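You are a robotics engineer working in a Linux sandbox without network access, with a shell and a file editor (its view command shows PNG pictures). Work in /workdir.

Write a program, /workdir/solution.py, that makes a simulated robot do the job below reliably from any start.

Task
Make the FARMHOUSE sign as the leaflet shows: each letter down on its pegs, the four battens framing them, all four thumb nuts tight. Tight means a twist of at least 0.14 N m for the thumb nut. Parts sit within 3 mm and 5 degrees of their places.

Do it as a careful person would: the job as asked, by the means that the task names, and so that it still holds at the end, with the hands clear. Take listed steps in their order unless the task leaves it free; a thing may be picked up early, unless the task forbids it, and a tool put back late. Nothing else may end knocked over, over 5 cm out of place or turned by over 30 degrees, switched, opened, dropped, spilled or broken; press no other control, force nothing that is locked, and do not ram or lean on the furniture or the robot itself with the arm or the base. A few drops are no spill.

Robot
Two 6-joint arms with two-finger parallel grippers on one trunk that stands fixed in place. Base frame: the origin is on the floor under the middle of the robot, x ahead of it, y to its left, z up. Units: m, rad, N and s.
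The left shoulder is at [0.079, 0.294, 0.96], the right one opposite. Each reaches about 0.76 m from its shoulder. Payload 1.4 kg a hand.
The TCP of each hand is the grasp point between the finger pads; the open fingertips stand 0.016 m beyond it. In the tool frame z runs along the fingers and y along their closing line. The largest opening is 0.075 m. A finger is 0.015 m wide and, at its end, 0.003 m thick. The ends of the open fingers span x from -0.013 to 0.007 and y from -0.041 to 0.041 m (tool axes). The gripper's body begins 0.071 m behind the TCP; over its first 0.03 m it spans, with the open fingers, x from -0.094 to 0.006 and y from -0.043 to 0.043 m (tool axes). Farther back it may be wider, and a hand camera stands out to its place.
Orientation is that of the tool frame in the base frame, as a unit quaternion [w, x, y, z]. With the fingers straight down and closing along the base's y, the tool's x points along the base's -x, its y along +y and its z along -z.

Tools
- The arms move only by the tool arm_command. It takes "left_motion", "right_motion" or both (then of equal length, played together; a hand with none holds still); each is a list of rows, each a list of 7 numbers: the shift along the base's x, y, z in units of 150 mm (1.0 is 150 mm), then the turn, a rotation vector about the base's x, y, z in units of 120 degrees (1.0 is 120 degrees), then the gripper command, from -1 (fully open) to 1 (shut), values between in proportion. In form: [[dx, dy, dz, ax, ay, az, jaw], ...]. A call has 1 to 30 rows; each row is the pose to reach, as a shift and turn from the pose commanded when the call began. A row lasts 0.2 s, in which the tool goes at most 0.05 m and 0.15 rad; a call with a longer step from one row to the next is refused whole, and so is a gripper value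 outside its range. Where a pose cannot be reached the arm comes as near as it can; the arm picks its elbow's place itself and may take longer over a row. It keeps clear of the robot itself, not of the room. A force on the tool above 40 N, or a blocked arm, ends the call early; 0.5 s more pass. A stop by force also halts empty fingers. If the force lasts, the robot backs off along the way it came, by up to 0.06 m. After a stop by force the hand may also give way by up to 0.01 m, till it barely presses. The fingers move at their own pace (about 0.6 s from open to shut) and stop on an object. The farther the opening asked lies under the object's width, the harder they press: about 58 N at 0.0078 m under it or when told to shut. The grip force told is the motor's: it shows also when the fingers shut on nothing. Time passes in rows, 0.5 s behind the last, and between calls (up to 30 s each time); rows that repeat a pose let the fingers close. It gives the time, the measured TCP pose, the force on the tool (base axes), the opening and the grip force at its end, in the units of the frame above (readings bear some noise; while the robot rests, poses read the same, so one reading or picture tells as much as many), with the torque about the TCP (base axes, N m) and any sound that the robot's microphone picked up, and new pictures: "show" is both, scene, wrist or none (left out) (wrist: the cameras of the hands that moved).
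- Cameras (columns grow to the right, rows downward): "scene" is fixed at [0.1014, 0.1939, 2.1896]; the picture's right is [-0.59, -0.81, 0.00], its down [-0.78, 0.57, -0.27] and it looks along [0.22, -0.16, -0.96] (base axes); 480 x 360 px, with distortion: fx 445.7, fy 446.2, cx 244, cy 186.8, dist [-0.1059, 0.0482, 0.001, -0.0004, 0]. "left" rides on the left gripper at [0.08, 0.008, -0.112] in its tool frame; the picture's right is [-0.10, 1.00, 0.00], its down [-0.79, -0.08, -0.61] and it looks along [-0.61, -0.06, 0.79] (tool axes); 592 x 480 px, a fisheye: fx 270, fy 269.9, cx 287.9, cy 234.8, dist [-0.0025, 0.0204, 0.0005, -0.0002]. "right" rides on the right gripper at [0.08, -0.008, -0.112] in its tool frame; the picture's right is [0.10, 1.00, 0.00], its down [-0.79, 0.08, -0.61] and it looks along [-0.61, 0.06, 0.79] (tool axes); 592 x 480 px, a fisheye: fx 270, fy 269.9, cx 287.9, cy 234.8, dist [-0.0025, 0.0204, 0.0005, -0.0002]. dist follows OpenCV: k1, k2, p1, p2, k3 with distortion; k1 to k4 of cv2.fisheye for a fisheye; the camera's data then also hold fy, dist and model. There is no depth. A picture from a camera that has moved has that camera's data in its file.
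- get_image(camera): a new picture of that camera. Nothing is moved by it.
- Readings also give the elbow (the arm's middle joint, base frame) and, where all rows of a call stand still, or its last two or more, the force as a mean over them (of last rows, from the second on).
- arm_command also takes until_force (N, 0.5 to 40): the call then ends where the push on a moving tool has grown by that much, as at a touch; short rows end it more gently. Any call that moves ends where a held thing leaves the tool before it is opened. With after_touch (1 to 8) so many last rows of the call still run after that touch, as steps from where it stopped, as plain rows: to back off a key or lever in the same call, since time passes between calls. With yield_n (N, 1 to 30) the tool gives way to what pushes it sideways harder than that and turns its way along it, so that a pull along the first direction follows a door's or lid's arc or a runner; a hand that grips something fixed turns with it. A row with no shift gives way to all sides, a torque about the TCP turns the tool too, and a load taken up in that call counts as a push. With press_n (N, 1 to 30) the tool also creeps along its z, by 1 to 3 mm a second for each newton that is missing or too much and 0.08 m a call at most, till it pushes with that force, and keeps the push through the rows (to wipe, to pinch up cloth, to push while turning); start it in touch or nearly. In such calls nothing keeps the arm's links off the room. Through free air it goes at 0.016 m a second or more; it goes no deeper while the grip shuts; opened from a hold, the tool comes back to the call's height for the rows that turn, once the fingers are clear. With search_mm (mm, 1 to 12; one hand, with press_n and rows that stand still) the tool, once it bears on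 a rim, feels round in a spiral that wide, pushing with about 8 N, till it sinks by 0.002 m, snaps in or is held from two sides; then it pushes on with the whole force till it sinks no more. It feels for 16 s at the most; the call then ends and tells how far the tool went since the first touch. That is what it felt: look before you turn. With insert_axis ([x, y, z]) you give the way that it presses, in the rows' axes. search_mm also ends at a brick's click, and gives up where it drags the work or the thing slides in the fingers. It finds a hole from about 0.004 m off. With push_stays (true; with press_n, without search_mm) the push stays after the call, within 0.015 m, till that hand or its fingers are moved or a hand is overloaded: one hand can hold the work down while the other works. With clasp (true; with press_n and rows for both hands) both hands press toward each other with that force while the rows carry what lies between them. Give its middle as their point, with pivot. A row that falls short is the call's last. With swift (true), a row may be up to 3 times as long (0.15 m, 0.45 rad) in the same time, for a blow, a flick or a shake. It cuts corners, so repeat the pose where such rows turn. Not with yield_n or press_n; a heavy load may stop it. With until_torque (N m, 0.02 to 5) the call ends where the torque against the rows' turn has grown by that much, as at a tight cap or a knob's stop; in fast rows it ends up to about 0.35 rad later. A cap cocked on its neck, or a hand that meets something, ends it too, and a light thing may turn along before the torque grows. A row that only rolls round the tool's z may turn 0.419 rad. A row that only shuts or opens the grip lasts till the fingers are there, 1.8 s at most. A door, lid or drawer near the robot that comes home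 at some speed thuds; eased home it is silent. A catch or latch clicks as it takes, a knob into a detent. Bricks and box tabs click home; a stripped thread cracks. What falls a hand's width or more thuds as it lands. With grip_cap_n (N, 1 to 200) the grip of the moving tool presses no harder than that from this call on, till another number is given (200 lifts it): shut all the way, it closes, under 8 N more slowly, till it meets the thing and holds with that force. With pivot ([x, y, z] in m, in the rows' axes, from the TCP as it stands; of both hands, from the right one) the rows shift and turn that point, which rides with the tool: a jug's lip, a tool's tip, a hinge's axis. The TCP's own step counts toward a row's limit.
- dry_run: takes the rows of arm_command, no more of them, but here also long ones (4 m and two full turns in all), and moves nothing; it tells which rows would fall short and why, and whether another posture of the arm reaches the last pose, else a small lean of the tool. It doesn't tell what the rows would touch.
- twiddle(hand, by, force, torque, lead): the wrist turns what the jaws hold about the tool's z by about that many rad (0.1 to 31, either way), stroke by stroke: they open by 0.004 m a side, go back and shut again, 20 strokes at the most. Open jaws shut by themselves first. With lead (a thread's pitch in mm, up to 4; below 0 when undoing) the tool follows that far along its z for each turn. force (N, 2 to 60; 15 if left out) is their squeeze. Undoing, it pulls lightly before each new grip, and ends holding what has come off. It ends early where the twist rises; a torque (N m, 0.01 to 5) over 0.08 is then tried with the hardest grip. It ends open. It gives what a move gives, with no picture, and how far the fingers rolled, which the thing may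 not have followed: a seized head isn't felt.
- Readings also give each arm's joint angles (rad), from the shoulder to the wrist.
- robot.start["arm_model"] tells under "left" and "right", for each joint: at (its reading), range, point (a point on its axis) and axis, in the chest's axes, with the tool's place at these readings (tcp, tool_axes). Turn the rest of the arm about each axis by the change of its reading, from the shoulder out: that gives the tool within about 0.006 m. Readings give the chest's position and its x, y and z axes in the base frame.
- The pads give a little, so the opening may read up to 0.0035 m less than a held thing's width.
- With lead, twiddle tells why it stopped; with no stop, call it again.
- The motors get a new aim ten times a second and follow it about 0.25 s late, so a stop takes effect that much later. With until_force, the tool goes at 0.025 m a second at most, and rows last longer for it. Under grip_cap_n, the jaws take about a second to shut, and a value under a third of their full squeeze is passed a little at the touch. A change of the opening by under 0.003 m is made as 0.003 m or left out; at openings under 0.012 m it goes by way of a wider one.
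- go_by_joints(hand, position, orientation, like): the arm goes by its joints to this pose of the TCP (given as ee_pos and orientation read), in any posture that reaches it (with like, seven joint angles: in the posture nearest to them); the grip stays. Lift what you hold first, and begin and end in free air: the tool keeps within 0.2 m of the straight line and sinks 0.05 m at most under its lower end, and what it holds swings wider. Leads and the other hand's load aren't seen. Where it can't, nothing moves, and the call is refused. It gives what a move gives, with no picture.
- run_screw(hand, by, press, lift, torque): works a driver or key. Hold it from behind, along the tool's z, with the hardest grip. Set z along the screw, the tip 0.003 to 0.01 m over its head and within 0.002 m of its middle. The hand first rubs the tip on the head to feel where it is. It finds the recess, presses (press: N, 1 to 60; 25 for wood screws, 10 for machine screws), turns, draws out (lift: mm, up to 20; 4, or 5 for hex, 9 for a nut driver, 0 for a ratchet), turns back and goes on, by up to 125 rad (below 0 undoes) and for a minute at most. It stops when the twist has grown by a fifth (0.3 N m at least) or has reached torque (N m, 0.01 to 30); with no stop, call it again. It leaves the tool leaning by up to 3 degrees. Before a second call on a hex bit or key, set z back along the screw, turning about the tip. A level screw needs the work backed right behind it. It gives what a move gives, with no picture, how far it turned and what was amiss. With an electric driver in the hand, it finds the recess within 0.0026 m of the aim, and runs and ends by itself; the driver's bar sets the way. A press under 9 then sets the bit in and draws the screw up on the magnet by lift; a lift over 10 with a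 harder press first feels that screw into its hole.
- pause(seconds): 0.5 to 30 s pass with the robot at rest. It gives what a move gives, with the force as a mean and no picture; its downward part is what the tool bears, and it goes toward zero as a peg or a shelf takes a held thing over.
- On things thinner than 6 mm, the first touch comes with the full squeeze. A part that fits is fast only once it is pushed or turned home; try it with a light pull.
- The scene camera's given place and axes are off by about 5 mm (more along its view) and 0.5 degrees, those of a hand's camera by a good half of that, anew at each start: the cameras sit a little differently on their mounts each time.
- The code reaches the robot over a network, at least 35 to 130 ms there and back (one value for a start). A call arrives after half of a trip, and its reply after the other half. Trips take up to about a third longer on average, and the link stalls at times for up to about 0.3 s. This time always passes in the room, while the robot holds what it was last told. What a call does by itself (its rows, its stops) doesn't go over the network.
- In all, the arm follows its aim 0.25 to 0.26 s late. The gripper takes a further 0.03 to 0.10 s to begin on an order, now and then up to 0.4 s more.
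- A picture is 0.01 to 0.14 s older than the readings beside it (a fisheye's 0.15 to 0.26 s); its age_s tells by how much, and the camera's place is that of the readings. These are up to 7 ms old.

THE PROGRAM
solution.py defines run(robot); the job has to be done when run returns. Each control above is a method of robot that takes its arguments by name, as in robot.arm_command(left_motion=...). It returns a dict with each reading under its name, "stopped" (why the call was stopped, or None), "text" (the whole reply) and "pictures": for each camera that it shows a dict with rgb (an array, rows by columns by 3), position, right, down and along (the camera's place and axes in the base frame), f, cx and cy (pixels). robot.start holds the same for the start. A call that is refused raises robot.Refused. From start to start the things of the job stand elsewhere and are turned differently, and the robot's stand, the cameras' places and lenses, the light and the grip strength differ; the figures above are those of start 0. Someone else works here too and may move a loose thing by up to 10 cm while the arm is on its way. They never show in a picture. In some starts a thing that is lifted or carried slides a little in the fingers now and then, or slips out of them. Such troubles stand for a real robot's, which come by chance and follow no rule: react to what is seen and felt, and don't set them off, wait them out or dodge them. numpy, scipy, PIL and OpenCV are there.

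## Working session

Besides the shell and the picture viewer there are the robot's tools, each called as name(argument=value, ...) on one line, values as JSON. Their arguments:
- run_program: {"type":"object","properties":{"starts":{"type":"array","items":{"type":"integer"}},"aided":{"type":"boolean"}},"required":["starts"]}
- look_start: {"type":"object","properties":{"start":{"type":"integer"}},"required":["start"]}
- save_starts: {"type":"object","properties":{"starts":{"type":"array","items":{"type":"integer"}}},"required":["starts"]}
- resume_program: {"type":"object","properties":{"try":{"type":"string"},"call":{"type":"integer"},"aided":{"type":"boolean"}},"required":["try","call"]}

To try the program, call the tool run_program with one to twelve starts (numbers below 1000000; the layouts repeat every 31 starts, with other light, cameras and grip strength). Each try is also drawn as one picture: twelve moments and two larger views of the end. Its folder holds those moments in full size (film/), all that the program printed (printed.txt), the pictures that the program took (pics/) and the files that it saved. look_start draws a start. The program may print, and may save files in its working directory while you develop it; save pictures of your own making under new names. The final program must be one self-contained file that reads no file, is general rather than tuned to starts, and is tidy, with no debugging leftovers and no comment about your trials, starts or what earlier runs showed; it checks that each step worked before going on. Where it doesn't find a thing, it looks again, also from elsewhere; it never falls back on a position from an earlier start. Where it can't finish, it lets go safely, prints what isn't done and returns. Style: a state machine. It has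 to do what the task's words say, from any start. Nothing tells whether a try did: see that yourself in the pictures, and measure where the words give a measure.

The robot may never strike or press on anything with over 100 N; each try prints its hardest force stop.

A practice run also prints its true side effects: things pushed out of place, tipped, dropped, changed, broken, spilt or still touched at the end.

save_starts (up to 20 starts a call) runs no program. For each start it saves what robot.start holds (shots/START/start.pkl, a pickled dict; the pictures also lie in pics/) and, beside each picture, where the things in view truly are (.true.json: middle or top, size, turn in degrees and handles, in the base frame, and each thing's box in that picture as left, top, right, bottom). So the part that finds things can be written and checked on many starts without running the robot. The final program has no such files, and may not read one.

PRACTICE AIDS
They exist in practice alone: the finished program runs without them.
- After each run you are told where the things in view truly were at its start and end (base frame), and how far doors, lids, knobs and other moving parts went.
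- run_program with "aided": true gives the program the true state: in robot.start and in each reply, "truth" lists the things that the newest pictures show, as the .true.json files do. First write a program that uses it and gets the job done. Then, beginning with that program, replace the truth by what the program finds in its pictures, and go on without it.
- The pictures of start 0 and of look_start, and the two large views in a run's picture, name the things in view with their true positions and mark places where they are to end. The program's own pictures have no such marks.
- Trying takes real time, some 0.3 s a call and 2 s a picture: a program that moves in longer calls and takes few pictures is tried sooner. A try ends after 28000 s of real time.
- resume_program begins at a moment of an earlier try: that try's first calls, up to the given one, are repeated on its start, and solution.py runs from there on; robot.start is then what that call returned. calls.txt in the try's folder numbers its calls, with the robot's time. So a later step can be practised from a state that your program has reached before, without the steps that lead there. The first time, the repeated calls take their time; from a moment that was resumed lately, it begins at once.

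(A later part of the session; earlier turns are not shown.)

```bash
cd /workdir; cat src/p5_robot.py
```

```text
# ---------------------------------------------------------------- where the arms truly are

PLAY = np.array([6, 29, 15, 21, 18, 14]) * 1e-3
SAG = np.array([0, 5, 3, -1, 0, 0]) * 1e-3
BACKLASH = np.array([3.2, 2, 0.5, 3, 3.4, 3.2]) * 1e-3
FLEX = np.array([0, 45, 0, 94, 88, 0]) * 1e-3
STIFFNESS = np.array([80, 80, 80, 10, 10, 10.0])
MODEL_DOUBT = np.diag(np.square([0.8 * MM] * 3 + [0.003] * 3))
FULL_OPENING = 0.075


class Calibration:
    """A Kalman filter over the board's pose and, for each arm, the errors of its readings.

    An arm has six numbers each for joint offsets, the tool's seat, backlash and flex.
    """

    def __init__(self):
        arm = np.r_[np.zeros(12), BACKLASH, FLEX]
        doubt = np.r_[[0.02] * 3, [0.06] * 3, [1.5 * MM] * 3, [0.006] * 3, [0.001] * 6, [0.02] * 6]
        self.state = np.r_[0.45, 0, 0.748, -np.pi / 2, arm, arm]
        self.covariance = np.diag(np.square(np.r_[0.2, 0.2, 0.01, 0.3, doubt, doubt]))

    @staticmethod
    def place(side):
        start = 4 + 24 * SIDES.index(side)
        return slice(start, start + 24)

    @property
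    def board(self):
        return flat(*self.state[:4])

    @staticmethod
    def weight_levers(side, q):
        M, J = forward(side, q, True)
        centre = M[:3, :3] @ [-0.044, 0, -0.1]
        return -(J[:3] + np.cross(J[3:].T, centre).T)[2]

    def terms(self, side):
        return self.state[self.place(side)].reshape(4, 6)

    def true_joints(self, side, q, way):
        offsets, _, backlash, flex = self.terms(side)
        return q + offsets - backlash * way + flex * self.weight_levers(side, q + offsets)

    def read_joints(self, side, q, way):
        offsets, _, backlash, flex = self.terms(side)
        return q - offsets + backlash * way - flex * self.weight_levers(side, q)

    def predict(self, side, q, way):
        """The tool's pose, and how its pose against the board changes with the state."""
        true = self.true_joints(side, q, way)
        M, J = forward(side, true, True)
        M = M @ small(self.terms(side)[1])
        to_tool = np.kron(np.eye(2), M[:3, :3].T)
        J = to_tool @ J
        H = np.zeros((6, len(self.state)))
        H[:3, :3] = -M[:3, :3].T
        H[:, 3] = -to_tool @ np.r_[np.cross(UP, M[:3, 3] - self.state[:3]), UP]
        H[:, self.place(side)] = np.c_[J, np.eye(6), -J * way, J * self.weight_levers(side, true)]
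        return M, H

    def doubt(self, side, q, way):
        H = self.predict(side, q, way)[1]
        return H @ self.covariance @ H.T + MODEL_DOUBT

    def loosen_board(self, amount):
        self.covariance[[0, 1, 3], [0, 1, 3]] += np.square([amount, amount, amount / 0.3])

    def update(self, side, q, way, on_board, information):
        """Takes in the tool's pose as it was seen in the board's frame."""
        noise = np.linalg.inv(information + np.eye(6)) + MODEL_DOUBT
        before = self.state.copy()
        for _ in range(3):
            M, H = self.predict(side, q, way)
            surprise = six(inverse(M) @ self.board @ on_board) + H @ (self.state - before)
            gain = self.covariance @ H.T @ np.linalg.inv(H @ self.covariance @ H.T + noise)
            self.state = before + gain @ surprise
        self.covariance -= gain @ H @ self.covariance
        self.covariance = (self.covariance + self.covariance.T) / 2
        drifting = np.arange(6) + self.place(side).start
        self.covariance[drifting, drifting] += 0.0002 ** 2
        self.loosen_board(0.05 * MM)


class Arm:
    """One arm. Friction holds each joint back by its play, so commands lead the joint by as much."""

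    def __init__(self, side, calibration, reply):
        self.side, self.calibration = side, calibration
        self.outward = -1 if side == "left" else 1
        self.mount, self.gains = None, None
        self.play = {1: PLAY - SAG, -1: PLAY + SAG}
        self.read(reply)
        self.command = self.q.copy()
        self.jaw = -1.0
        self.in_step = False
        self.refused = []

    def read(self, reply):
        q = np.array(reply[self.side + "_joint angles"])[[0, 1, 3, 4, 5, 6]] - np.array([0, 0, 1, 1, 1, 0]) * np.pi / 2
        self.q = q * ([-1, 1, 1, 1, 1, 1] if self.side == "left" else [1, 1, 1, 1, -1, -1])
        self.opening = reply[self.side + "_opening"]

    @property
    def way(self):
        return np.tanh(2 * (self.command - self.q) / PLAY)

    @property
    def joints(self):
        return self.calibration.true_joints(self.side, self.q, self.way)

    @property
    def seat(self):
        return small(self.calibration.terms(self.side)[1])

    @property
    def tool(self):
        return self.tool_at(self.joints)

    def tool_at(self, joints):
        """The tool's pose in the board's frame."""
        return inverse(self.calibration.board) @ forward(self.side, joints) @ self.seat

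    def joints_for(self, tool):
        return backward(self.side, self.calibration.board @ tool @ inverse(self.seat))

    def room(self, joints):
        """How far the joints keep from their ends, in radians."""
        q = joints - self.calibration.terms(self.side)[0]
        return min((q - JOINT_LOW - PLAY).min(), (JOINT_HIGH - PLAY - q).min())

    def plays(self, joints):
        """The leads that move the joints up and down; the shoulder's grow with the arm's reach."""
        load = np.array([1, 1 - 0.36 * joints[2], 1, 1, 1, 1])
        return self.play[1] * load, -self.play[-1] * load

    def commands_for(self, path, push=None):
        """Commands that take the true joints along a path; push is a force to add at its end."""
        aim, command, commands = self.joints, self.command.copy(), []
        travel = np.abs(path - aim).max(0)
        present = np.clip(self.command - self.q, -1.4 * PLAY, 1.4 * PLAY) * (travel < 0.02)
        resting = (travel <= 0.001) & ((np.arange(6) == 2) | (push is not None))
        command = np.where(resting, self.q + np.mean(self.plays(aim), 0), command)
        self.last_way = np.zeros(6)
        for joints in path:
            way = np.sign(joints - aim) * (np.abs(joints - aim) > 0.001)
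            up, down = self.plays(joints)
            lead = np.where(way > 0, np.maximum(up, present), np.minimum(down, present))
            command = np.where(way != 0, self.calibration.read_joints(self.side, joints, way) + lead, command)
            aim = np.where(way != 0, joints, aim)
            self.last_way = np.where(way != 0, way, self.last_way)
            commands.append(command)
        if push is not None:
            commands += [command + share * self.strain(np.r_[push, 0, 0, 0]) for share in (0.33, 0.67, 1)]
        return list(np.clip(commands, JOINT_LOW - [0, 0, 0.15, 0, 0, 0], JOINT_HIGH))

    def strain(self, wrench):
        """What a force and a torque at the tool, in the board's axes, add to the joints' commands."""
        return self.rates(self.tool[:3, 3]).T @ wrench / STIFFNESS

    def rates(self, point):
        """How a point that rides with the tool shifts and turns for each joint, in the board's axes."""
        M, J = forward(self.side, self.joints, True)
        board = self.calibration.board
        lever = apply(board, point) - M[:3, 3]
        return np.kron(np.eye(2), board[:3, :3].T) @ np.r_[J[:3] + np.cross(J[3:].T, lever).T, J[3:]]

    def line(self, start, goal, step=0.012):
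        """The true joint angles along a straight move of the tool."""
        size = max(norm(goal[:3, 3] - start[:3, 3]), 0.3 * norm(six(inverse(start) @ goal)[3:]))
        return [self.joints_for(between(start, goal, share)) for share in np.linspace(0, 1, int(size / step) + 2)[1:]]

    def learn_play(self, before):
        for way, lead in zip((1, -1), self.plays(self.q)):
            sure = (self.last_way == way) & (way * (self.q - before) > 0.004)
            ratio = np.clip((self.command - self.q) / lead, 0.4, 1.6)
            self.play[way] = np.where(sure, self.play[way] * (0.9 + 0.1 * ratio), self.play[way])


class Trouble(Exception):
    """A step did not work."""


class Body:
    """The robot: moves the arms along paths of true joint angles and takes pictures."""

    def __init__(self, robot):
        self.robot = robot
        self.calibration = Calibration()
        self.arms = {side: Arm(side, self.calibration, robot.start) for side in SIDES}

    def read(self, reply):
        for arm in self.arms.values():
            arm.read(reply)
        return reply

    def take_command(self, arm):
        """Rows count from the commanded pose, which only a move by joints states outright."""
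        M = forward(arm.side, np.clip(arm.q, JOINT_LOW, JOINT_HIGH))
        for rise in (0.01, 0.04):
            goal = shift(z=rise) @ M
            try:
                self.robot.go_by_joints(hand=arm.side, position=goal[:3, 3].tolist(), orientation=quaternion(goal[:3, :3]))
            except self.robot.Refused:
                continue
            arm.command, arm.in_step = backward(arm.side, goal), True
            break
        self.read(self.robot.pause(seconds=0.5))

    @staticmethod
    def rows(arm, commands, jaw):
        origin = forward(arm.side, arm.command)
        poses = [forward(arm.side, command) for command in commands]
        return [[*((M[:3, 3] - origin[:3, 3]) / 0.15).tolist(),
                 *(turn_vector(M[:3, :3] @ origin[:3, :3].T) / (120 * DEG)).tolist(), float(jaw)] for M in poses]

    def send(self, commands, **options):
        """Plays equally long lists of joint commands, by arm."""
        steps = {arm: [arm.command] for arm in commands}
        for index in range(len(next(iter(commands.values())))):
            size = 0
            for arm, own in commands.items():
                A, B = forward(arm.side, steps[arm][-1]), forward(arm.side, own[index])
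                size = max(size, norm(B[:3, 3] - A[:3, 3]) / 0.045, norm(six(inverse(A) @ B)[3:]) / 0.135)
            for arm, own in commands.items():
                steps[arm] += list(np.linspace(steps[arm][-1], own[index], int(size) + 2)[1:])
        for first in range(1, len(next(iter(steps.values()))), 22):
            batch = {arm: own[first:first + 22] for arm, own in steps.items()}
            motions = {arm.side + "_motion": self.rows(arm, own, arm.jaw) for arm, own in batch.items()}
            reply = self.read(self.robot.arm_command(**motions, **options))
            short = bool(reply["stopped"]) or "short" in reply["text"]
            for arm, own in batch.items():
                arm.command = arm.q.copy() if short else own[-1]
                arm.in_step &= not short
            if short:
                raise Trouble("the move ended early: " + (reply["stopped"] or "out of reach"))

    def follow(self, paths, push=None, free=True):
        """Takes arms along paths of true joint angles, together, and lets them come to rest."""
        for arm, path in paths.items():
            if min(joints[2] for joints in path) < ELBOW_STRAIGHT + 0.01:
                raise Trouble("the way is out of reach")
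            if not arm.in_step:
                self.take_command(arm)
        before = {arm: arm.q for arm in paths}
        commands = {arm: arm.commands_for(path, push) for arm, path in paths.items()}
        length = max(map(len, commands.values())) + 2
        self.send({arm: own + own[-1:] * (length - len(own)) for arm, own in commands.items()})
        if free and push is None:
            for arm in paths:
                arm.learn_play(before[arm])

    def move(self, goals, step=0.012, **options):
        """Moves tools, by arm, straight to their poses."""
        starts = {arm: arm.tool for arm in goals}
        size = max(max(norm(goals[arm][:3, 3] - M[:3, 3]), 0.3 * norm(six(inverse(M) @ goals[arm])[3:]))
                   for arm, M in starts.items())
        shares = np.linspace(0, 1, int(size / step) + 2)[1:]
        self.follow({arm: [arm.joints_for(between(M, goals[arm], share)) for share in shares]
                     for arm, M in starts.items()}, **options)

    def settle(self, goals, tolerance):
        """Moves tools to their poses, again where the readings show them off."""
        for _ in range(3):
            self.move(goals, 0.007)
            goals = {arm: goal for arm, goal in goals.items() if norm(arm.tool[:3, 3] - goal[:3, 3]) > tolerance}
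            if not goals:
                break

    def stir(self, arms, force, twist):
        """Lets tools that bear on something push once round sideways, and twist to and fro."""
        wrenches = [np.r_[force * np.cos(angle), force * np.sin(angle), 0, 0, 0, twist * np.sin(2 * angle + force)]
                    for angle in np.arange(0, 391, 30) * DEG] + [np.zeros(6)]
        self.send({arm: [arm.command + arm.strain(wrench) for wrench in wrenches] for arm in arms})

    def allows(self, arm, tool):
        """Whether the robot would go to a pose without meeting itself; notes a pose that it would not."""
        joints = arm.joints_for(tool)
        commands = np.linspace(arm.command, self.calibration.read_joints(arm.side, joints, 0), 6)[1:]
        reply = self.robot.dry_run(**{arm.side + "_motion": self.rows(arm, commands, arm.jaw)})
        short = "5" in reply.get(arm.side + " hand would fall short", "").split("(")[0]
        if short:
            arm.refused.append(joints)
        return not short

    def relax(self, arms):
        """Takes the push out of arms, so that they stay where they are when the fingers let go."""
        self.send({arm: [arm.q + np.mean(arm.plays(arm.q), 0)] * 2 for arm in arms})

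    def jaws(self, openings, **options):
        for arm, opening in openings.items():
            arm.jaw = float(np.clip(1 - 2 * opening / FULL_OPENING, -1, 1))
        self.send({arm: [arm.command] * 3 for arm in openings}, **options)

    def look(self, arm):
        picture = self.robot.get_image(camera=arm.side)["pictures"][arm.side]
        if arm.mount is None:
            self.find_fingers(arm, picture)
        return View(picture, arm.tool, arm.mount, arm.opening, np.ones(3) if arm.gains is None else arm.gains)

    @staticmethod
    def find_fingers(arm, picture):
        """Takes the camera's place on the hand from the outline of the fingers."""
        mount = nominal_mount(arm.side)
        view = View(picture, np.eye(4), mount, arm.opening, np.ones(3))
        prior = np.diag(1 / np.square([5 * MM] * 3 + [1e-5] * 3))
        fit = view.align(finger_edges(arm.opening), inverse(mount), prior, (14, 8, 4, 2, 2))
        arm.mount = inverse(fit.pose) if fit.share > 0.6 else mount
```

```bash
cd /workdir; cat src/p6_plan.py
```

```text
# ---------------------------------------------------------------- the table and what lies on it

BOARD_SOLID = (BOARD, shift(z=MAT_Z / 2))
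PINS = [(PIN, frame(at=foot)) for foot in PEGS] + [(STUD, frame(at=foot)) for foot in STUDS]
PLACES = {LETTERS[name]: [letter_place(name)] for name in WORD}
PLACES[SHORT] = [flat(side * STUD_X * MM, 0, SHORT.height / 2, np.pi / 2) for side in (-1, 1)]
PLACES[LONG] = [shift(0, side * STUD_Y * MM, LONG.height / 2) for side in (-1, 1)]
PLACES[NUT] = [frame(at=foot + UP * (LONG.height + NUT.height / 2)) for foot in STUDS]
LEAFLET_X, LEAFLET_Y = 0.29, 0.2
STEPS = ("letter", "short batten", "long batten", "nut")


def gap_to(solids, points):
    """The least distance of points from (shape, pose) solids, up to 30 mm."""
    least = 30 * MM
    low, high = points.min(0), points.max(0)
    for shape, pose in solids:
        centre = pose[:3, 3]
        if norm(centre - np.clip(centre, low, high)) < shape.radius + shape.height + least:
            least = min(least, shape.gap((points - centre) @ pose[:3, :3]).min())
    return least


def height_above_ground(points):
    return min(points[:, 2].min() - TABLE_Z, gap_to([BOARD_SOLID, (MAT, MAT_PLACE)], points))


def on_table(shape, pose):
    """Whether a part could lie there; the pictures on the leaflet are no parts."""
    x, y, z = pose[:3, 3]
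    on_leaflet = abs(x) < LEAFLET_X - 0.05 and y > (LEAFLET_Y if shape.kind == "letter" else LEAFLET_Y + 0.08)
    return abs(x) < 0.62 and -0.21 < y < 0.42 and TABLE_Z - 8 * MM < z < 50 * MM and not on_leaflet


class Part:
    """A part of the kit: its pose in the board's frame, if known, and the place it has been put on."""

    def __init__(self, shape):
        self.shape = shape
        self.pose, self.merit, self.place = None, 0.0, None
        self.last_seen = None
        self.failures = 0

    def forget(self):
        if self.pose is not None:
            self.last_seen = self.pose[:3, 3]
        self.pose, self.merit, self.place = None, 0.0, None

    def covers(self, shape, pose):
        """Whether another thing at that pose would be this one, seen again."""
        offset = pose[:3, 3] - self.pose[:3, 3]
        return ((norm(offset[:2]) < 20 * MM and abs(offset[2]) < 11 * MM)
                or self.shape.gap(apply(inverse(self.pose), pose[:3, 3])) < 5 * MM
                or shape.gap(apply(inverse(pose), self.pose[:3, 3])) < 5 * MM)


class Lost(Trouble):
    """A part is not where it should be."""

    def __init__(self, part):
        super().__init__(f"the {part.shape.name} does not show where it should be")
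        part.forget()


class Table:
    """What is known of the parts."""

    def __init__(self):
        self.parts = [Part(shape) for shape, places in PLACES.items() for _ in places]

    def solids(self, but=None):
        return [(part.shape, part.pose) for part in self.parts if part.pose is not None and part is not but]

    def landmarks(self):
        return [(part.shape, part.pose) for part in self.parts if part.place is not None and part.shape is not NUT]

    def missing(self):
        return [part for part in self.parts if part.pose is None]

    def open_parts(self):
        """The parts of the first step that is not done."""
        for kind in STEPS:
            parts = [part for part in self.parts if part.shape.kind == kind and part.place is None]
            if parts:
                return parts
        return []

    def free_places(self, shape):
        return [place for place in PLACES[shape] if not any(part.place is place for part in self.parts)]

    def note(self, shape, fit):
        """Takes in a sighting, unless a better one contradicts it."""
        rivals = [part for part in self.parts if part.pose is not None and part.covers(shape, fit.pose)]
        if not on_table(shape, fit.pose) or any(part.place is not None or part.merit >= fit.merit for part in rivals):
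            return
        loose = [part for part in self.parts if part.shape is shape and part.place is None]
        own = min(loose, key=lambda part: (part not in rivals, part.merit), default=None)
        if own is not None and own.merit < fit.merit:
            for part in rivals:
                part.forget()
            own.pose, own.merit = fit.pose, fit.merit

    def search(self, view, around, reach, floor=MAT_Z):
        """Looks in a picture for the kinds of parts that are missing or doubtful."""
        wanted = {part.shape for part in self.parts if part.place is None
                  and (part.pose is None or (part.shape.kind == "letter" and part.merit < 0.6 * part.shape.size))}
        names = [name for name in WORD if LETTERS[name] in wanted]
        found = [(LETTERS[name], fit) for name, fit in find_letters(view, names, floor, around, reach)] if names else []
        if SHORT in wanted:
            found += [(SHORT, fit) for fit in find_battens(view, SHORT, floor, around, reach + 0.05, np.arange(0, 180, 4) * DEG)]
        if LONG in wanted:
            found += [(LONG, fit) for fit in find_battens(view, LONG, floor, around, 0.35, np.arange(-21, 21.1, 1.5) * DEG)]
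        if NUT in wanted:
            found += [(NUT, fit) for fit in find_nuts(view, floor, around, reach + 0.05)]
        for shape, fit in sorted(found, key=lambda pair: -pair[1].merit):
            if fit.share > 0.75:
                self.note(shape, fit)


# ---------------------------------------------------------------- planning holds and moves

PAD = np.array([0, 0, 10 * MM])
HOVER = 35 * MM
LEANS = (0, 6, -6, 12, -12, 18, -18, 24, -24, 30, -30)
PITCHES = np.array([10, 0, 20, 30, 40, -12]) * DEG


def hand_outline():
    """Points in mm on one finger, with the jaws shut, and on the hand's body and camera."""
    finger = []
    for z in (16, 12, 8, 4, 0, -6, -12, -20, -28, -38):
        thickness = np.interp(z, FINGER_BACK[::-1, 2], FINGER_BACK[::-1, 1])
        far = np.interp(z, FINGER_PAD[:0:-1, 2], FINGER_PAD[:0:-1, 0]) - 1
        finger += [(x, y, z) for x in np.linspace(far, 6.5, int((6.5 - far) / (4 if z > -10 else 8)) + 2) for y in (0, thickness)]
    body = [(x, y, -56) for x in np.linspace(-94, 12, 8) for y in np.linspace(-62, 62, 9)]
    camera = [(x, y, z) for x in (68, 94) for y in (-21, 0, 21) for z in (-99, -123)]
    return np.array(finger) * MM, np.array(body + camera) * MM


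FINGER_POINTS, BODY_POINTS = hand_outline()


def hand_points(opening):
    finger = FINGER_POINTS + [0, opening / 2, 0]
    return np.vstack([finger, finger * [1, -1, 1], BODY_POINTS])


def reach_cost(arm, tool):
    """How awkward a pose is for an arm; infinite where it is out of reach or too near the trunk."""
    joints = arm.joints_for(tool)
    room = arm.room(joints)
    body = apply(tool, BODY_POINTS)
    ahead, aside, _ = apply(arm.calibration.board, body).T
    inward = aside * arm.outward
    near = ahead[inward > -0.25].min(initial=1)
    if (room < 0.01 or inward.max() > 0.24 or near < 0.14
            or any(np.abs(joints - other).max() < 0.12 for other in arm.refused)):
        return np.inf
    front = max(LEAFLET_Y, tool[1, 3] + 0.01 if tool[2, 3] < 0.06 else 0)
    leaflet = (body[:, 1] - front - 0.2 * body[:, 2])[np.abs(body[:, 0]) < LEAFLET_X].max(initial=0)
    stretch, fold = max(-20 * DEG - joints[2], 0), max(joints[2] - 45 * DEG, 0)
    return 8 * max(0.2 - room, 0) + stretch + 4 * stretch ** 2 + 6 * fold + 60 * (max(0.175 - near, 0) + leaflet)


def pose_cost(arm, tool):
    """The reach cost of a pose together with the way up from it."""
    cost = reach_cost(arm, tool)
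    return cost if np.isinf(cost) else max(cost, reach_cost(arm, shift(z=HOVER) @ tool))


class Hold:
    """A way to hold a part: the tool in the part's frame as it comes to grip, and once it has gripped."""

    def __init__(self, shape, grip, flip, pitch, lean=0.0, rise=0.0):
        x, y, closing, width = grip
        self.width, self.lean = width * MM, lean
        height = -shape.height / 2 + rise + (9.5 + 6.5 * abs(np.sin(pitch)) - 6 * (1 - np.cos(pitch))) * MM
        yaw = (closing - 90 + flip) * DEG
        self.tool = frame(pointing(yaw, pitch), (x * MM, y * MM, height)) @ frame(at=-PAD)
        about = np.array([x * MM, y * MM, height + 12 * MM * abs(np.sin(lean))])
        self.coming = frame(turn([lean, 0, 0]) @ pointing(yaw, pitch), about) @ frame(at=-PAD)
        self.opening = min(self.width + 16 * MM, FULL_OPENING)
        self.cost = 1.5 * abs(pitch - 8 * DEG) + 6 * abs(lean) + rise / (3 * MM)


def holds_on(shape, grips, lean):
    for rank, grip in enumerate(grips):
        for flip in (0, 180):
            for pitch in PITCHES:
                for rise in (0, 3 * MM):
                    hold = Hold(shape, grip, flip, pitch, lean, rise)
                    hold.cost += 0.2 * rank
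                    yield hold


class Plan:
    """Which arms take a part by which holds, and where to; place is None for a stop on the way."""

    def __init__(self, part, holds, goal, place, cost):
        self.part, self.holds, self.goal, self.place, self.cost = part, holds, goal, place, cost


class Planner:
    def __init__(self, table, arms):
        self.table, self.arms = table, arms
        self.tried = []

    def obstacles(self, part, pose):
        return self.table.solids(but=part) + PINS + ([BOARD_SOLID] if pose[2, 3] < 5 * MM else [])

    def pick_cost(self, arm, part, pose, hold):
        """The cost of taking a part with a hold; sets the hold's opening to what leaves most room."""
        tool = pose @ hold.coming
        cost = pose_cost(arm, tool)
        if np.isinf(cost):
            return cost
        solids, best = self.obstacles(part, pose) + [(part.shape, pose)], -1
        for spare in (16, 11, 7):
            opening = min(hold.width + spare * MM, FULL_OPENING)
            points = apply(tool, hand_points(opening))
            gap = gap_to(solids, points) if height_above_ground(points) > 1.5 * MM else -1
            if gap > best:
                best, hold.opening = gap, opening
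            if best > 5 * MM:
                break
        tried = sum(side == arm.side and norm(six(inverse(other) @ tool) * [1, 1, 1, 0.1, 0.1, 0.1]) < 0.02
                    for side, other in self.tried)
        return cost + hold.cost + 2 * tried + max(6 - best / MM, 0) ** 2 / 6 if best > 1 * MM else np.inf

    def put_cost(self, arm, part, goal, tool_in_part, width):
        tool = goal @ tool_in_part
        cost = pose_cost(arm, tool)
        if np.isinf(cost):
            return cost
        points = apply(tool, hand_points(width + 5 * MM))
        gap = gap_to(self.obstacles(part, goal), points)
        if gap < 0.5 * MM or height_above_ground(points) < 0.5 * MM:
            return np.inf
        return cost + max(4 - gap / MM, 0) ** 2 / 6

    def picks(self, part, pose):
        """For each team of arms, the holds that each of them can get, cheapest first."""
        shape = part.shape
        leans = np.array(LEANS if isinstance(shape, Batten) else [0]) * DEG
        for team in [self.arms] if shape is LONG else [[arm] for arm in self.arms]:
            for lean in leans:
                options = {}
                for arm in team:
                    holds = holds_on(shape, self.grips(arm, shape, pose), lean)
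                    if shape is LONG:
                        holds = [hold for hold in holds if hold.tool[0, 0] * hold.tool[0, 3] > 0]
                    costs = [(self.pick_cost(arm, part, pose, hold), hold) for hold in holds]
                    options[arm] = sorted((pair for pair in costs if np.isfinite(pair[0])), key=lambda pair: pair[0])
                if all(options.values()):
                    yield options
                    if max(own[0][0] for own in options.values()) < 0.6:
                        break

    @staticmethod
    def grips(arm, shape, pose):
        if shape is LONG:
            return [grip for grip in shape.grips if grip[0] * pose[0, 0] * arm.outward > 0]
        return shape.grips

    def best(self, part, picks, goals):
        """The cheapest plan that takes a part to one of the (goal, place) pairs, or None."""
        best = None
        for options in picks:
            for goal, place in goals:
                holds, total = {}, 0.0
                for arm, own in options.items():
                    least = np.inf
                    for cost, hold in own:
                        if cost < least:
                            cost += self.put_cost(arm, part, goal, hold.tool, hold.width)
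                            if cost < least:
                                least, holds[arm] = cost, hold
                    total += least / len(options)
                if np.isfinite(total) and (best is None or total < best.cost):
                    best = Plan(part, holds, goal, place, total)
        return best

    def goals(self, shape):
        turns = (0, np.pi) if shape.symmetric else (0,)
        return [(place @ flat(0, 0, 0, yaw), place) for place in self.table.free_places(shape) for yaw in turns]

    def direct(self, part, pose):
        return self.best(part, list(self.picks(part, pose)), self.goals(part.shape))

    def stops(self, part):
        """Free poses on the mat for a part, those nearest to where it belongs first."""
        shape = part.shape
        spots = [(x, -0.118) for x in np.arange(-0.36, 0.361, 0.02)]
        spots += [(side * 0.365, y) for side in (-1, 1) for y in np.arange(-0.1, 0.11, 0.025)]
        homes = np.array([place[:2, 3] for place in self.table.free_places(shape)] or [part.pose[:2, 3]])
        spots.sort(key=lambda spot: norm(homes - spot, axis=1).min() + 0.3 * norm(part.pose[:2, 3] - spot))
        solids = self.table.solids(but=part) + [BOARD_SOLID]
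        rim = shape.rim * [1, 1, 0]
        for x, y in spots:
            poses = [flat(x, y, MAT_Z + shape.height / 2, yaw) for yaw in np.arange(0, 360, 30) * DEG]
            poses = [pose for pose in poses if gap_to(solids, apply(pose, rim)) > 13 * MM
                     and (np.abs(apply(inverse(MAT_PLACE) @ pose, rim)[:, :2]) < MAT.outline.max(0) + 4 * MM).all()]
            if poses:
                yield poses

    def by_way_of_a_stop(self, part):
        """A plan that first lays a part down where it can be taken better, or None."""
        picks, best = list(self.picks(part, part.pose)), None
        if not picks:
            return None
        for count, poses in enumerate(self.stops(part)):
            for pose in poses:
                first = self.best(part, picks, [(pose, None)])
                second = first and (best is None or first.cost < best.cost) and self.direct(part, pose)
                if second and (best is None or first.cost + second.cost < best.cost):
                    first.cost += second.cost
                    best = first
            if best and count >= 1:
                break
        return best

    def plan(self, part):
        direct = self.direct(part, part.pose)
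        if direct and (direct.cost < 3 or part.shape is LONG):
            return direct
        other = self.by_way_of_a_stop(part)
        return other if other and (not direct or other.cost + 1.5 < direct.cost) else direct

    def set_aside(self, part, held):
        """A plan that lays a held part on a free stop, or None."""
        for poses in self.stops(part):
            costs = [sum(self.put_cost(arm, part, pose, inverse(grasp), arm.opening) for arm, grasp in held.items())
                     for pose in poses]
            if min(costs) < 3:
                return Plan(part, dict.fromkeys(held), poses[np.argmin(costs)], None, min(costs))
        return None

    @staticmethod
    def viewpoint(arm, spot, distance, yaw=None):
        """A pose from which the arm's camera sees a spot well, or None."""
        sight = np.array([-np.sin(20 * DEG), 0, np.cos(20 * DEG)])
        best, least = None, np.inf
        for own in np.arange(0, 360, 30) * DEG:
            for pitch in np.array([-25, -10, 5, 20, 35]) * DEG:
                R = pointing(own, pitch)
                for stretch in (1, 1.25, 1.55):
                    tool = frame(R, spot - R @ (stretch * distance * sight + nominal_mount(arm.side)[:3, 3]))
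                    cost = abs(pitch + 10 * DEG) + 2 * (stretch - 1)
                    cost += 0.3 * abs(arm.joints_for(tool)[5]) if yaw is None else abs(wrap(own - yaw))
                    if cost < least and apply(tool, hand_points(FULL_OPENING))[:, 2].min() > 55 * MM:
                        cost += reach_cost(arm, tool)
                        if cost < least:
                            best, least = tool, cost
        return best
```

```bash
cd /workdir; cat src/p7_cell.py src/p8_job.py
```

```text
# ---------------------------------------------------------------- looking and moving over the table

IN_HAND = np.array([3 * MM, 3 * MM, 3 * MM, 0.1, 0.1, 0.1])
SURVEY = [(0.1, -0.125), (0.28, -0.125), (0.41, -0.06), (0.41, 0.08), (0.36, 0.22), (0.17, 0.15), (0.2, 0.28),
          (0.5, 0.18), (0.5, -0.1), (0.0, 0.0), (0.2, 0.0)]


class Cell:
    """The robot at its table: pictures tied to the board, and moves that keep clear of things."""

    def __init__(self, robot):
        self.body = Body(robot)
        self.calibration = self.body.calibration
        self.arms = list(self.body.arms.values())
        self.table = Table()
        self.planner = Planner(self.table, self.arms)
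        self.parked = set()
        self.load, self.held = None, {}

    def see(self, arm, learn=True):
        """A picture, with its tool's pose fitted to the board where that is in sight."""
        view = self.body.look(arm)
        doubt = self.calibration.doubt(arm.side, arm.q, arm.way)
        if np.trace(doubt[3:, 3:]) > 0.03 ** 2:
            view.tool = self.calibration.board @ arm.tool
            board = find_board(view, self.calibration.state[2])
            view.tool = arm.tool if board is None else inverse(board) @ view.tool
            doubt = doubt if board is None else 100 * MODEL_DOUBT
        if arm in self.held:
            self.load.pose = view.tool @ self.held[arm]
        fit = fit_board(view, 4 * doubt, (8, 5, 3, 2, 2), self.table.solids(), self.table.landmarks())
        view.tied = fit.share > 0.6 and fit.count > 80
        if view.tied:
            view.tool = fit.pose
            if learn:
                self.calibration.update(arm.side, arm.q, arm.way, fit.pose, fit.information)
            if arm.gains is None:
                arm.gains = colour_gains(view)
        view.to_arm = inverse(view.tool) @ arm.tool
        return view

    def measure(self, view, part, pose, spread=LYING):
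        """Fits a part near a pose; gives None if it is not there."""
        shape, others = part.shape, self.table.solids(but=part)
        if shape is NUT:
            fit = view.fit(nut_edges, pose, [0.01, 0.01, 0.004, 0.01, 0.01, 0.01], (6, 4, 3, 2, 2), others)
            return fit if fit.share > 0.75 and fit.count > 25 else None

        def starts():
            yield pose
            yield fit_lying(view, shape, pose, others).pose
            for slide in (3 * MM, -3 * MM, 6 * MM, -6 * MM, 10 * MM, -10 * MM):
                yield shift(*(slide * view.tool[:3, 0])) @ pose
                yield shift(*(slide * view.tool[:3, 2])) @ pose

        best = Fit(pose)
        for start in starts():
            fit = view.fit(shape.close_edges, pose, spread, (6, 4, 2, 2), others, start=start)
            best = fit if fit.merit > best.merit else best
            if best.share > 0.92:
                break
        return best if best.share > 0.8 and best.count > 25 else None

    def locate(self, part, arms, spread=LYING):
        """Measures a part with the cameras of the hands that are at it, and gives their views."""
        views, poses = {}, {}
        for arm in arms:
            views[arm] = self.see(arm, learn=len(self.held) < 2)
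            guess = views[arm].tool @ self.held[arm] if self.held else part.pose
            fit = self.measure(views[arm], part, guess, spread)
            if not fit:
                raise Lost(part)
            poses[arm] = fit.pose
        part.pose = fit.pose
        if len(arms) == 2:
            ends = {self.end_of(arm, pose): pose for arm, pose in poses.items()}
            a, b = (apply(ends[end], np.r_[part.shape.holes[end], 0]) for end in (0, 1))
            across = unit(np.cross(ends[0][:3, 2] + ends[1][:3, 2], b - a))
            part.pose = frame(np.c_[unit(b - a), across, np.cross(unit(b - a), across)], (a + b) / 2)
        for arm in self.held:
            self.held[arm] = inverse(views[arm].tool) @ part.pose
        return views

    @staticmethod
    def end_of(arm, pose):
        """Which of a long batten's two holes is on this arm's side."""
        return int(pose[0, 0] * arm.outward > 0)

    def check_neighbours(self, view, part):
        """Measures the loose parts in sight near a part again, and forgets those that are gone."""
        for other in self.table.parts:
            if other is part or other.pose is None or other.place is not None or other.shape in (LONG, NUT):
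                continue
            if norm(other.pose[:3, 3] - part.pose[:3, 3]) < 0.1:
                shown = view.visible_edges(other.shape.edges, other.pose, self.table.solids(but=other))
                if len(shown) > 0.7 * len(other.shape.edges(apply(inverse(other.pose), view.eye))):
                    fit = self.measure(view, other, other.pose)
                    if fit:
                        other.pose = fit.pose

    def outline(self, arm):
        """Points of the hand and of what it holds, in the tool's frame."""
        points = hand_points(arm.opening)
        if arm not in self.held:
            return points
        return np.vstack([points, apply(self.held[arm], self.load.shape.rim)])

    def route(self, arm, goal):
        """True joint angles that lead up, across and down to a pose."""
        points, solids = self.outline(arm), self.table.solids(but=self.load) + PINS
        for height in (28 * MM, 42 * MM, 60 * MM) if arm in self.held else (60 * MM,):
            def raised(tool):
                return shift(z=max(height - apply(tool, points)[:, 2].min(), 0)) @ tool

            start, end = arm.joints_for(raised(arm.tool)), arm.joints_for(raised(goal))
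            tools = [raised(arm.tool_at(joints)) for joints in np.linspace(start, end, 40)]
            if min(gap_to(solids, apply(tool, points)) for tool in tools) > 10 * MM:
                break
        steps = np.array([six(inverse(A) @ B) for A, B in zip(tools, tools[1:])])
        rows = np.r_[0, np.cumsum(np.maximum(norm(steps[:, :3], axis=1) / 0.038, norm(steps[:, 3:], axis=1) / 0.118))]
        picks = np.interp(np.linspace(0, rows[-1], int(rows[-1]) + 2), rows, np.arange(40))
        across = [arm.joints_for(between(tools[min(int(i), 38)], tools[min(int(i), 38) + 1], i - min(int(i), 38)))
                  for i in picks]
        return arm.line(arm.tool, tools[0], 0.025) + across + across[-1:] + arm.line(tools[-1], goal, 0.025)

    def travel(self, goals):
        """Takes arms to their poses, after the arm that has none has made way."""
        for arm in self.arms:
            if arm not in goals:
                self.park(arm)
        self.parked -= set(goals)
        self.body.follow({arm: self.route(arm, goal) for arm, goal in goals.items()})

    def park(self, arm):
        if arm not in self.parked:
            rest = inverse(self.calibration.board) @ frame(pointing(0), (0.33, -0.41 * arm.outward, 0.94))
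            self.body.follow({arm: self.route(arm, rest)})
            self.parked.add(arm)

    def look_at(self, arm, spot, distance, yaw=None):
        tool = self.planner.viewpoint(arm, np.asarray(spot), distance, yaw)
        if tool is None:
            return None
        self.travel({arm: tool})
        return self.see(arm)
# ---------------------------------------------------------------- the job

ENGAGE = {"letter": PEG_HEIGHT, "short batten": STUD_HEIGHT, "long batten": STUD_HEIGHT - LONG.height / 2}
TOLERANCE = {"letter": 1.4, "short batten": 1.1, "long batten": 1.0}
MOST_FAILURES = 8


class Job:
    """The state machine: each state is a method that returns the next one."""

    def __init__(self, robot):
        self.robot = robot
        self.cell = Cell(robot)
        self.body, self.table, self.planner = self.cell.body, self.cell.table, self.cell.planner
        self.plan = None
        self.attempts, self.pinned, self.grasps = 0, set(), {}
        self.aims = {}
        self.troubles = 0

    def run(self, state):
        while state:
            try:
                state = state()
            except (Trouble, self.robot.Refused) as trouble:
                print(f"{state.__name__}: {trouble}")
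                self.troubles += 1
                state = self.recover if self.troubles < 60 else None

    def wake(self):
        """Finds the board with each hand's camera."""
        for arm in self.cell.arms:
            self.body.take_command(arm)
            for x, y in ((0.33, 0.15), (0.4, 0.1), (0.28, 0.1)):
                if self.cell.see(arm).tied:
                    break
                self.cell.travel({arm: inverse(self.cell.calibration.board)
                                  @ frame(pointing(0), (x, -y * arm.outward, 0.97))})
            else:
                print("The board is not in sight.")
                return self.finish
        return self.calibrate

    def calibrate(self):
        """Looks at the board in several postures, which tells how far each arm's readings are off."""
        for arm in self.cell.arms:
            side = arm.outward
            for x, distance, yaw in ((0.18, 0.28, 0), (0.2, 0.22, 55), (0.12, 0.2, -30), (0.18, 0.2, 90)):
                self.cell.look_at(arm, (side * x, -0.01, 0), distance, (90 + side * yaw) * DEG)
        return self.survey

    def survey(self):
        """Looks over the table until no part is missing."""
        for spots, wanted in ((SURVEY[:6], self.table.parts), (SURVEY[6:], self.table.open_parts())):
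            for arm in self.cell.arms[::-1]:
                for x, y in spots:
                    spot = (arm.outward * x, y, MAT_Z)
                    view = any(part.pose is None for part in wanted) and self.cell.look_at(arm, spot, 0.22)
                    if view:
                        self.table.search(view, spot, 0.14)
        return self.choose

    def seek(self):
        """Looks for the missing parts where they were last seen, then everywhere."""
        for part in self.table.missing():
            for distance, yaw in ((0.26, None), (0.22, 30 * DEG), (0.22, 150 * DEG)):
                if part.pose is None and part.last_seen is not None:
                    spot = np.r_[part.last_seen[:2], MAT_Z]
                    arm = min(self.cell.arms, key=lambda arm: -arm.outward * spot[0])
                    view = self.cell.look_at(arm, spot, distance, yaw)
                    for floor in (MAT_Z, 8 * MM):
                        if view and part.pose is None:
                            self.table.search(view, spot, 0.15, floor)
            part.last_seen = None
        return self.survey if any(part.pose is None for part in self.table.open_parts()) else self.choose

    def choose(self):
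        """Picks the next part of the present step and plans its way."""
        parts = self.table.open_parts()
        if not parts or max(part.failures for part in parts) > MOST_FAILURES or parts[0].shape is NUT:
            return self.finish
        known = [part for part in parts if part.pose is not None]
        if len(known) < len(parts):
            for part in parts:
                part.failures += 2 * (part.pose is None)
            return self.seek
        known.sort(key=lambda part: part.pose[1, 3] if part.shape is LONG else abs(PLACES[part.shape][0][0, 3]))
        for part in known:
            self.plan = self.planner.direct(part, part.pose)
            if self.plan and self.plan.cost < 2 + part.failures:
                return self.vet
        self.plan = min(filter(None, map(self.planner.plan, known)), key=lambda plan: plan.cost, default=None)
        return self.vet if self.plan else self.finish

    def vet(self):
        """Has the robot confirm that it can take the plan's poses."""
        plan = self.plan
        for arm, hold in plan.holds.items():
            for tool in (plan.part.pose @ hold.coming, plan.goal @ hold.tool):
                if not self.body.allows(arm, tool) or not self.body.allows(arm, shift(z=HOVER) @ tool):
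                    return self.choose
        return self.approach

    def approach(self):
        """Brings the open hands over the part and measures it from there."""
        part, holds = self.plan.part, self.plan.holds
        planned = part.pose
        self.cell.travel({arm: shift(z=HOVER) @ planned @ hold.coming for arm, hold in holds.items()})
        self.body.jaws({arm: hold.opening for arm, hold in holds.items()})
        for height in (19 * MM, 0):
            views = self.cell.locate(part, holds)
            for arm, hold in holds.items():
                if height:
                    self.cell.check_neighbours(views[arm], part)
                change = six(inverse(planned @ hold.coming) @ part.pose @ hold.coming)
                if norm(change[:3]) > 12 * MM or norm(change[3:]) > 10 * DEG:
                    raise Trouble(f"the {part.shape.name} lies otherwise than planned")
            self.aims = {arm: shift(z=height) @ part.pose @ hold.coming @ views[arm].to_arm for arm, hold in holds.items()}
            self.body.settle(self.aims, 2.5 * MM + height / 4)
        return self.grip

    def grip(self):
        """Shuts the fingers, lifts the part a little and measures how it sits in them."""
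        part, holds = self.plan.part, self.plan.holds
        misses = {arm: six(inverse(self.aims[arm]) @ arm.tool) * [1, 0, 1, 0, 1, 0] for arm in holds}
        self.body.jaws(dict.fromkeys(holds, 0.0))
        if any(abs(arm.opening - hold.width) > 8 * MM for arm, hold in holds.items()):
            raise Trouble(f"the fingers missed the {part.shape.name}")
        self.cell.load = part
        self.cell.held = {arm: inverse(hold.tool @ small(misses[arm])) for arm, hold in holds.items()}
        self.body.move({arm: shift(z=25 * MM) @ arm.tool for arm in holds}, 0.01, free=False)
        self.attempts, self.pinned = 0, set()
        return self.carry

    def sight_load(self):
        """Measures the held part, and keeps for each arm the tool's pose in that part's frame."""
        cell = self.cell
        views = cell.locate(cell.load, list(cell.held), IN_HAND)
        self.grasps = {arm: inverse(cell.held[arm]) @ view.to_arm for arm, view in views.items()}

    def tools_for(self, pose):
        return {arm: pose @ grasp for arm, grasp in self.grasps.items()}

    def carry(self):
        """Takes the part over its goal."""
        plan = self.plan
        self.sight_load()
        if any(np.isinf(self.planner.put_cost(arm, plan.part, plan.goal, inverse(grasp), arm.opening - 3 * MM))
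               for arm, grasp in self.cell.held.items()):
            raise Trouble(f"the {plan.part.shape.name} sits otherwise in the fingers than planned")
        self.take_over(shift(z=10 * MM + (0 if plan.place is None else ENGAGE[plan.part.shape.kind])) @ plan.goal)
        return self.lay_down if plan.place is None else self.align

    def take_over(self, above):
        if len(self.grasps) == 1:
            self.cell.travel(self.tools_for(above))
            return
        height = STUD_HEIGHT + 18 * MM + LONG.height / 2
        for pose in (self.cell.load.pose, above):
            self.body.move(self.tools_for(shift(z=height - pose[2, 3]) @ pose), 0.012, free=False)

    def lay_down(self):
        """Sets the part down at its stop on the mat."""
        for height in (6 * MM, 0):
            self.sight_load()
            self.body.move(self.tools_for(shift(z=height) @ self.plan.goal), 0.005, free=False)
        return self.release

    def holes(self, pose):
        """The lower ends of the held part's holes at a pose."""
        shape = self.plan.part.shape
        return apply(pose, at_height(shape.holes, 0 if shape is LONG else -shape.height / 2))

    def align(self):
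        """Steers the holes over their pegs or studs, just above the tips."""
        part = self.plan.part
        dither = 0.8 * MM * (self.attempts > 1) * np.array([np.cos(2.4 * self.attempts), np.sin(2.4 * self.attempts)])
        tips = shift(*dither, ENGAGE[part.shape.kind]) @ self.plan.goal
        for step in range(6):
            self.sight_load()
            steer = self.steer_one if len(self.grasps) == 1 else self.steer_two
            if steer(tips, (TOLERANCE[part.shape.kind] + 0.2 * step) * MM):
                break
        else:
            self.sight_load()
        return self.insert

    def steer_one(self, tips, tolerance):
        """Corrects one hand so that its shoulder alone will lower the holes onto the tips; True if they are there."""
        (arm,), pose = self.grasps, self.plan.part.pose
        holes = self.holes(pose)
        rates = arm.rates(holes.mean(0))
        slope = rates[:3, 1] / rates[2, 1]
        errors = self.holes(tips) - holes
        height = -errors[:, 2].mean()
        misses = (errors + slope * height)[:, :2]
        worst = norm(misses, axis=1).max()
        if not 1.5 * MM < height < 7 * MM or worst > 5 * MM or np.ptp(errors[:, 2]) > 2.5 * MM:
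            self.body.move(self.tools_for(shift(*(slope * 4 * MM)) @ tips), 0.003)
        elif worst > tolerance:
            wanted = np.r_[misses.mean(0), wrap(yaw_of(tips) - yaw_of(pose))]
            rates = np.r_[rates[:2] - np.outer(slope[:2], rates[2]), rates[5:]]
            self.body.follow({arm: [arm.joints + np.r_[0, 0, 0, np.linalg.solve(rates[:, 3:], 0.8 * wanted)]]})
        else:
            return True
        return False

    def steer_two(self, tips, tolerance):
        """Corrects the hands whose end of a long batten is not on its stud yet; True if those ends are over the tips."""
        pose = self.plan.part.pose
        errors = self.holes(shift(z=4 * MM) @ tips) - self.holes(pose)
        loose = {arm: errors[self.cell.end_of(arm, pose)] for arm in self.grasps if arm not in self.pinned}
        if all(norm(error[:2]) < tolerance and abs(error[2]) < 2.5 * MM for error in loose.values()):
            return True
        self.body.move({arm: shift(*error) @ arm.tool for arm, error in loose.items()}, 0.003, free=False)
        return False

    def insert(self):
        """Lowers the holes onto their pins; where they stand on the tips, it lifts them for another try."""
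        part = self.plan.part
        tips = shift(z=ENGAGE[part.shape.kind]) @ self.plan.goal
        over = self.tools_for(tips)
        loose = [arm for arm in over if arm not in self.pinned]
        paths = {}
        for arm in loose:
            start = arm.joints
            if len(over) == 1:
                drop = min(over[arm][2, 3] - 1 * MM - arm.tool[2, 3], 0)
                start = start + np.eye(6)[1] * drop / arm.rates(arm.tool[:3, 3])[2, 1]
            tool = arm.tool_at(start)
            paths[arm] = (list(np.linspace(arm.joints, start, 4)[1:]) + [start]
                          + arm.line(tool, shift(z=over[arm][2, 3] - 9 * MM - tool[2, 3]) @ tool, 0.002))
        self.body.follow(paths, free=False)
        self.pinned |= {arm for arm in loose if arm.tool[2, 3] < over[arm][2, 3] - 4 * MM}
        return self.seat if len(self.pinned) == len(over) else self.retry

    def seat(self):
        """Pushes the part down along its pins."""
        home = self.tools_for(self.plan.goal)
        self.body.move(home, 0.004, push=-5 * UP)
        if all(arm.tool[2, 3] < tool[2, 3] + 4 * MM for arm, tool in home.items()):
            return self.release
        self.pinned = set()
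        return self.retry

    def retry(self):
        """Lifts the holes that have not gone on back over the tips."""
        over = self.tools_for(shift(z=ENGAGE[self.plan.part.shape.kind] + 9 * MM) @ self.plan.goal)
        self.body.move({arm: tool for arm, tool in over.items() if arm not in self.pinned}, 0.005, free=False)
        self.attempts += 1
        if self.attempts > 8:
            raise Trouble(f"the {self.plan.part.shape.name} does not go onto its pins")
        return self.align

    def release(self):
        """Lets go and draws the hands up."""
        cell, arms = self.cell, list(self.cell.held)
        self.body.relax(arms)
        self.body.jaws({arm: min(arm.opening + 8 * MM, FULL_OPENING) for arm in arms})
        cell.load.pose = self.plan.goal
        cell.load, cell.held = None, {}
        self.body.move({arm: shift(z=HOVER) @ arm.tool for arm in arms}, 0.01)
        return self.check

    def check(self):
        """Measures where the part has come to lie."""
        part, goal = self.plan.part, self.plan.goal
        self.cell.locate(part, self.plan.holds)
        self.cell.calibration.loosen_board(0.5 * MM)
        if self.plan.place is not None:
            if norm((self.holes(part.pose) - self.holes(goal)) * [1, 1, 0.6], axis=1).max() > 2.5 * MM:
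                raise Trouble(f"the {part.shape.name} is not down on its place")
            part.pose, part.place = goal, self.plan.place
        return self.choose

    def recover(self):
        """Frees the hands after a step that did not work."""
        cell = self.cell
        if self.plan:
            self.plan.part.failures += 1
            self.planner.tried += [(arm.side, aim) for arm, aim in self.aims.items()]
        self.aims = {}
        if cell.held and min(arm.opening for arm in cell.held) > 8 * MM:
            return self.set_aside
        return self.let_go

    def set_aside(self):
        """Lays a part that is still in the fingers on a free spot, by the readings alone."""
        cell, held = self.cell, self.cell.held
        cell.load.pose = next(arm.tool @ grasp for arm, grasp in held.items())
        self.plan = self.planner.set_aside(cell.load, held)
        if self.plan and self.plan.part.failures <= MOST_FAILURES + 2:
            self.grasps = {arm: inverse(grasp) for arm, grasp in held.items()}
            self.body.move({arm: shift(z=HOVER) @ arm.tool for arm in held}, 0.01, free=False)
            cell.load.pose = next(arm.tool @ grasp for arm, grasp in held.items())
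            self.take_over(shift(z=20 * MM) @ self.plan.goal)
            self.body.move(self.tools_for(self.plan.goal), 0.004, free=False)
        return self.let_go

    def let_go(self):
        """Opens the fingers and draws the hands up; what they held has to be found again."""
        cell = self.cell
        if cell.load:
            cell.load.pose = next(arm.tool @ grasp for arm, grasp in cell.held.items())
            cell.load.forget()
        cell.load, cell.held = None, {}
        busy = [arm for arm in cell.arms if arm not in cell.parked]
        for arm in busy:
            if arm.jaw > 0.9:
                self.body.relax([arm])
                self.body.jaws({arm: min(arm.opening + 10 * MM, FULL_OPENING)})
        for arm in busy:
            if arm.tool[2, 3] < 60 * MM:
                self.body.move({arm: shift(z=HOVER) @ arm.tool})
        return self.choose

    def finish(self):
        """Clears the hands and tells what is not done."""
        for arm in self.cell.arms:
            self.cell.park(arm)
        left = [part.shape.name for part in self.table.parts if part.place is None]
        print("Not done: " + ", ".join(left) if left else "The sign is finished.")
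        return None


def run(robot):
    job = Job(robot)
    job.run(job.wake)
```

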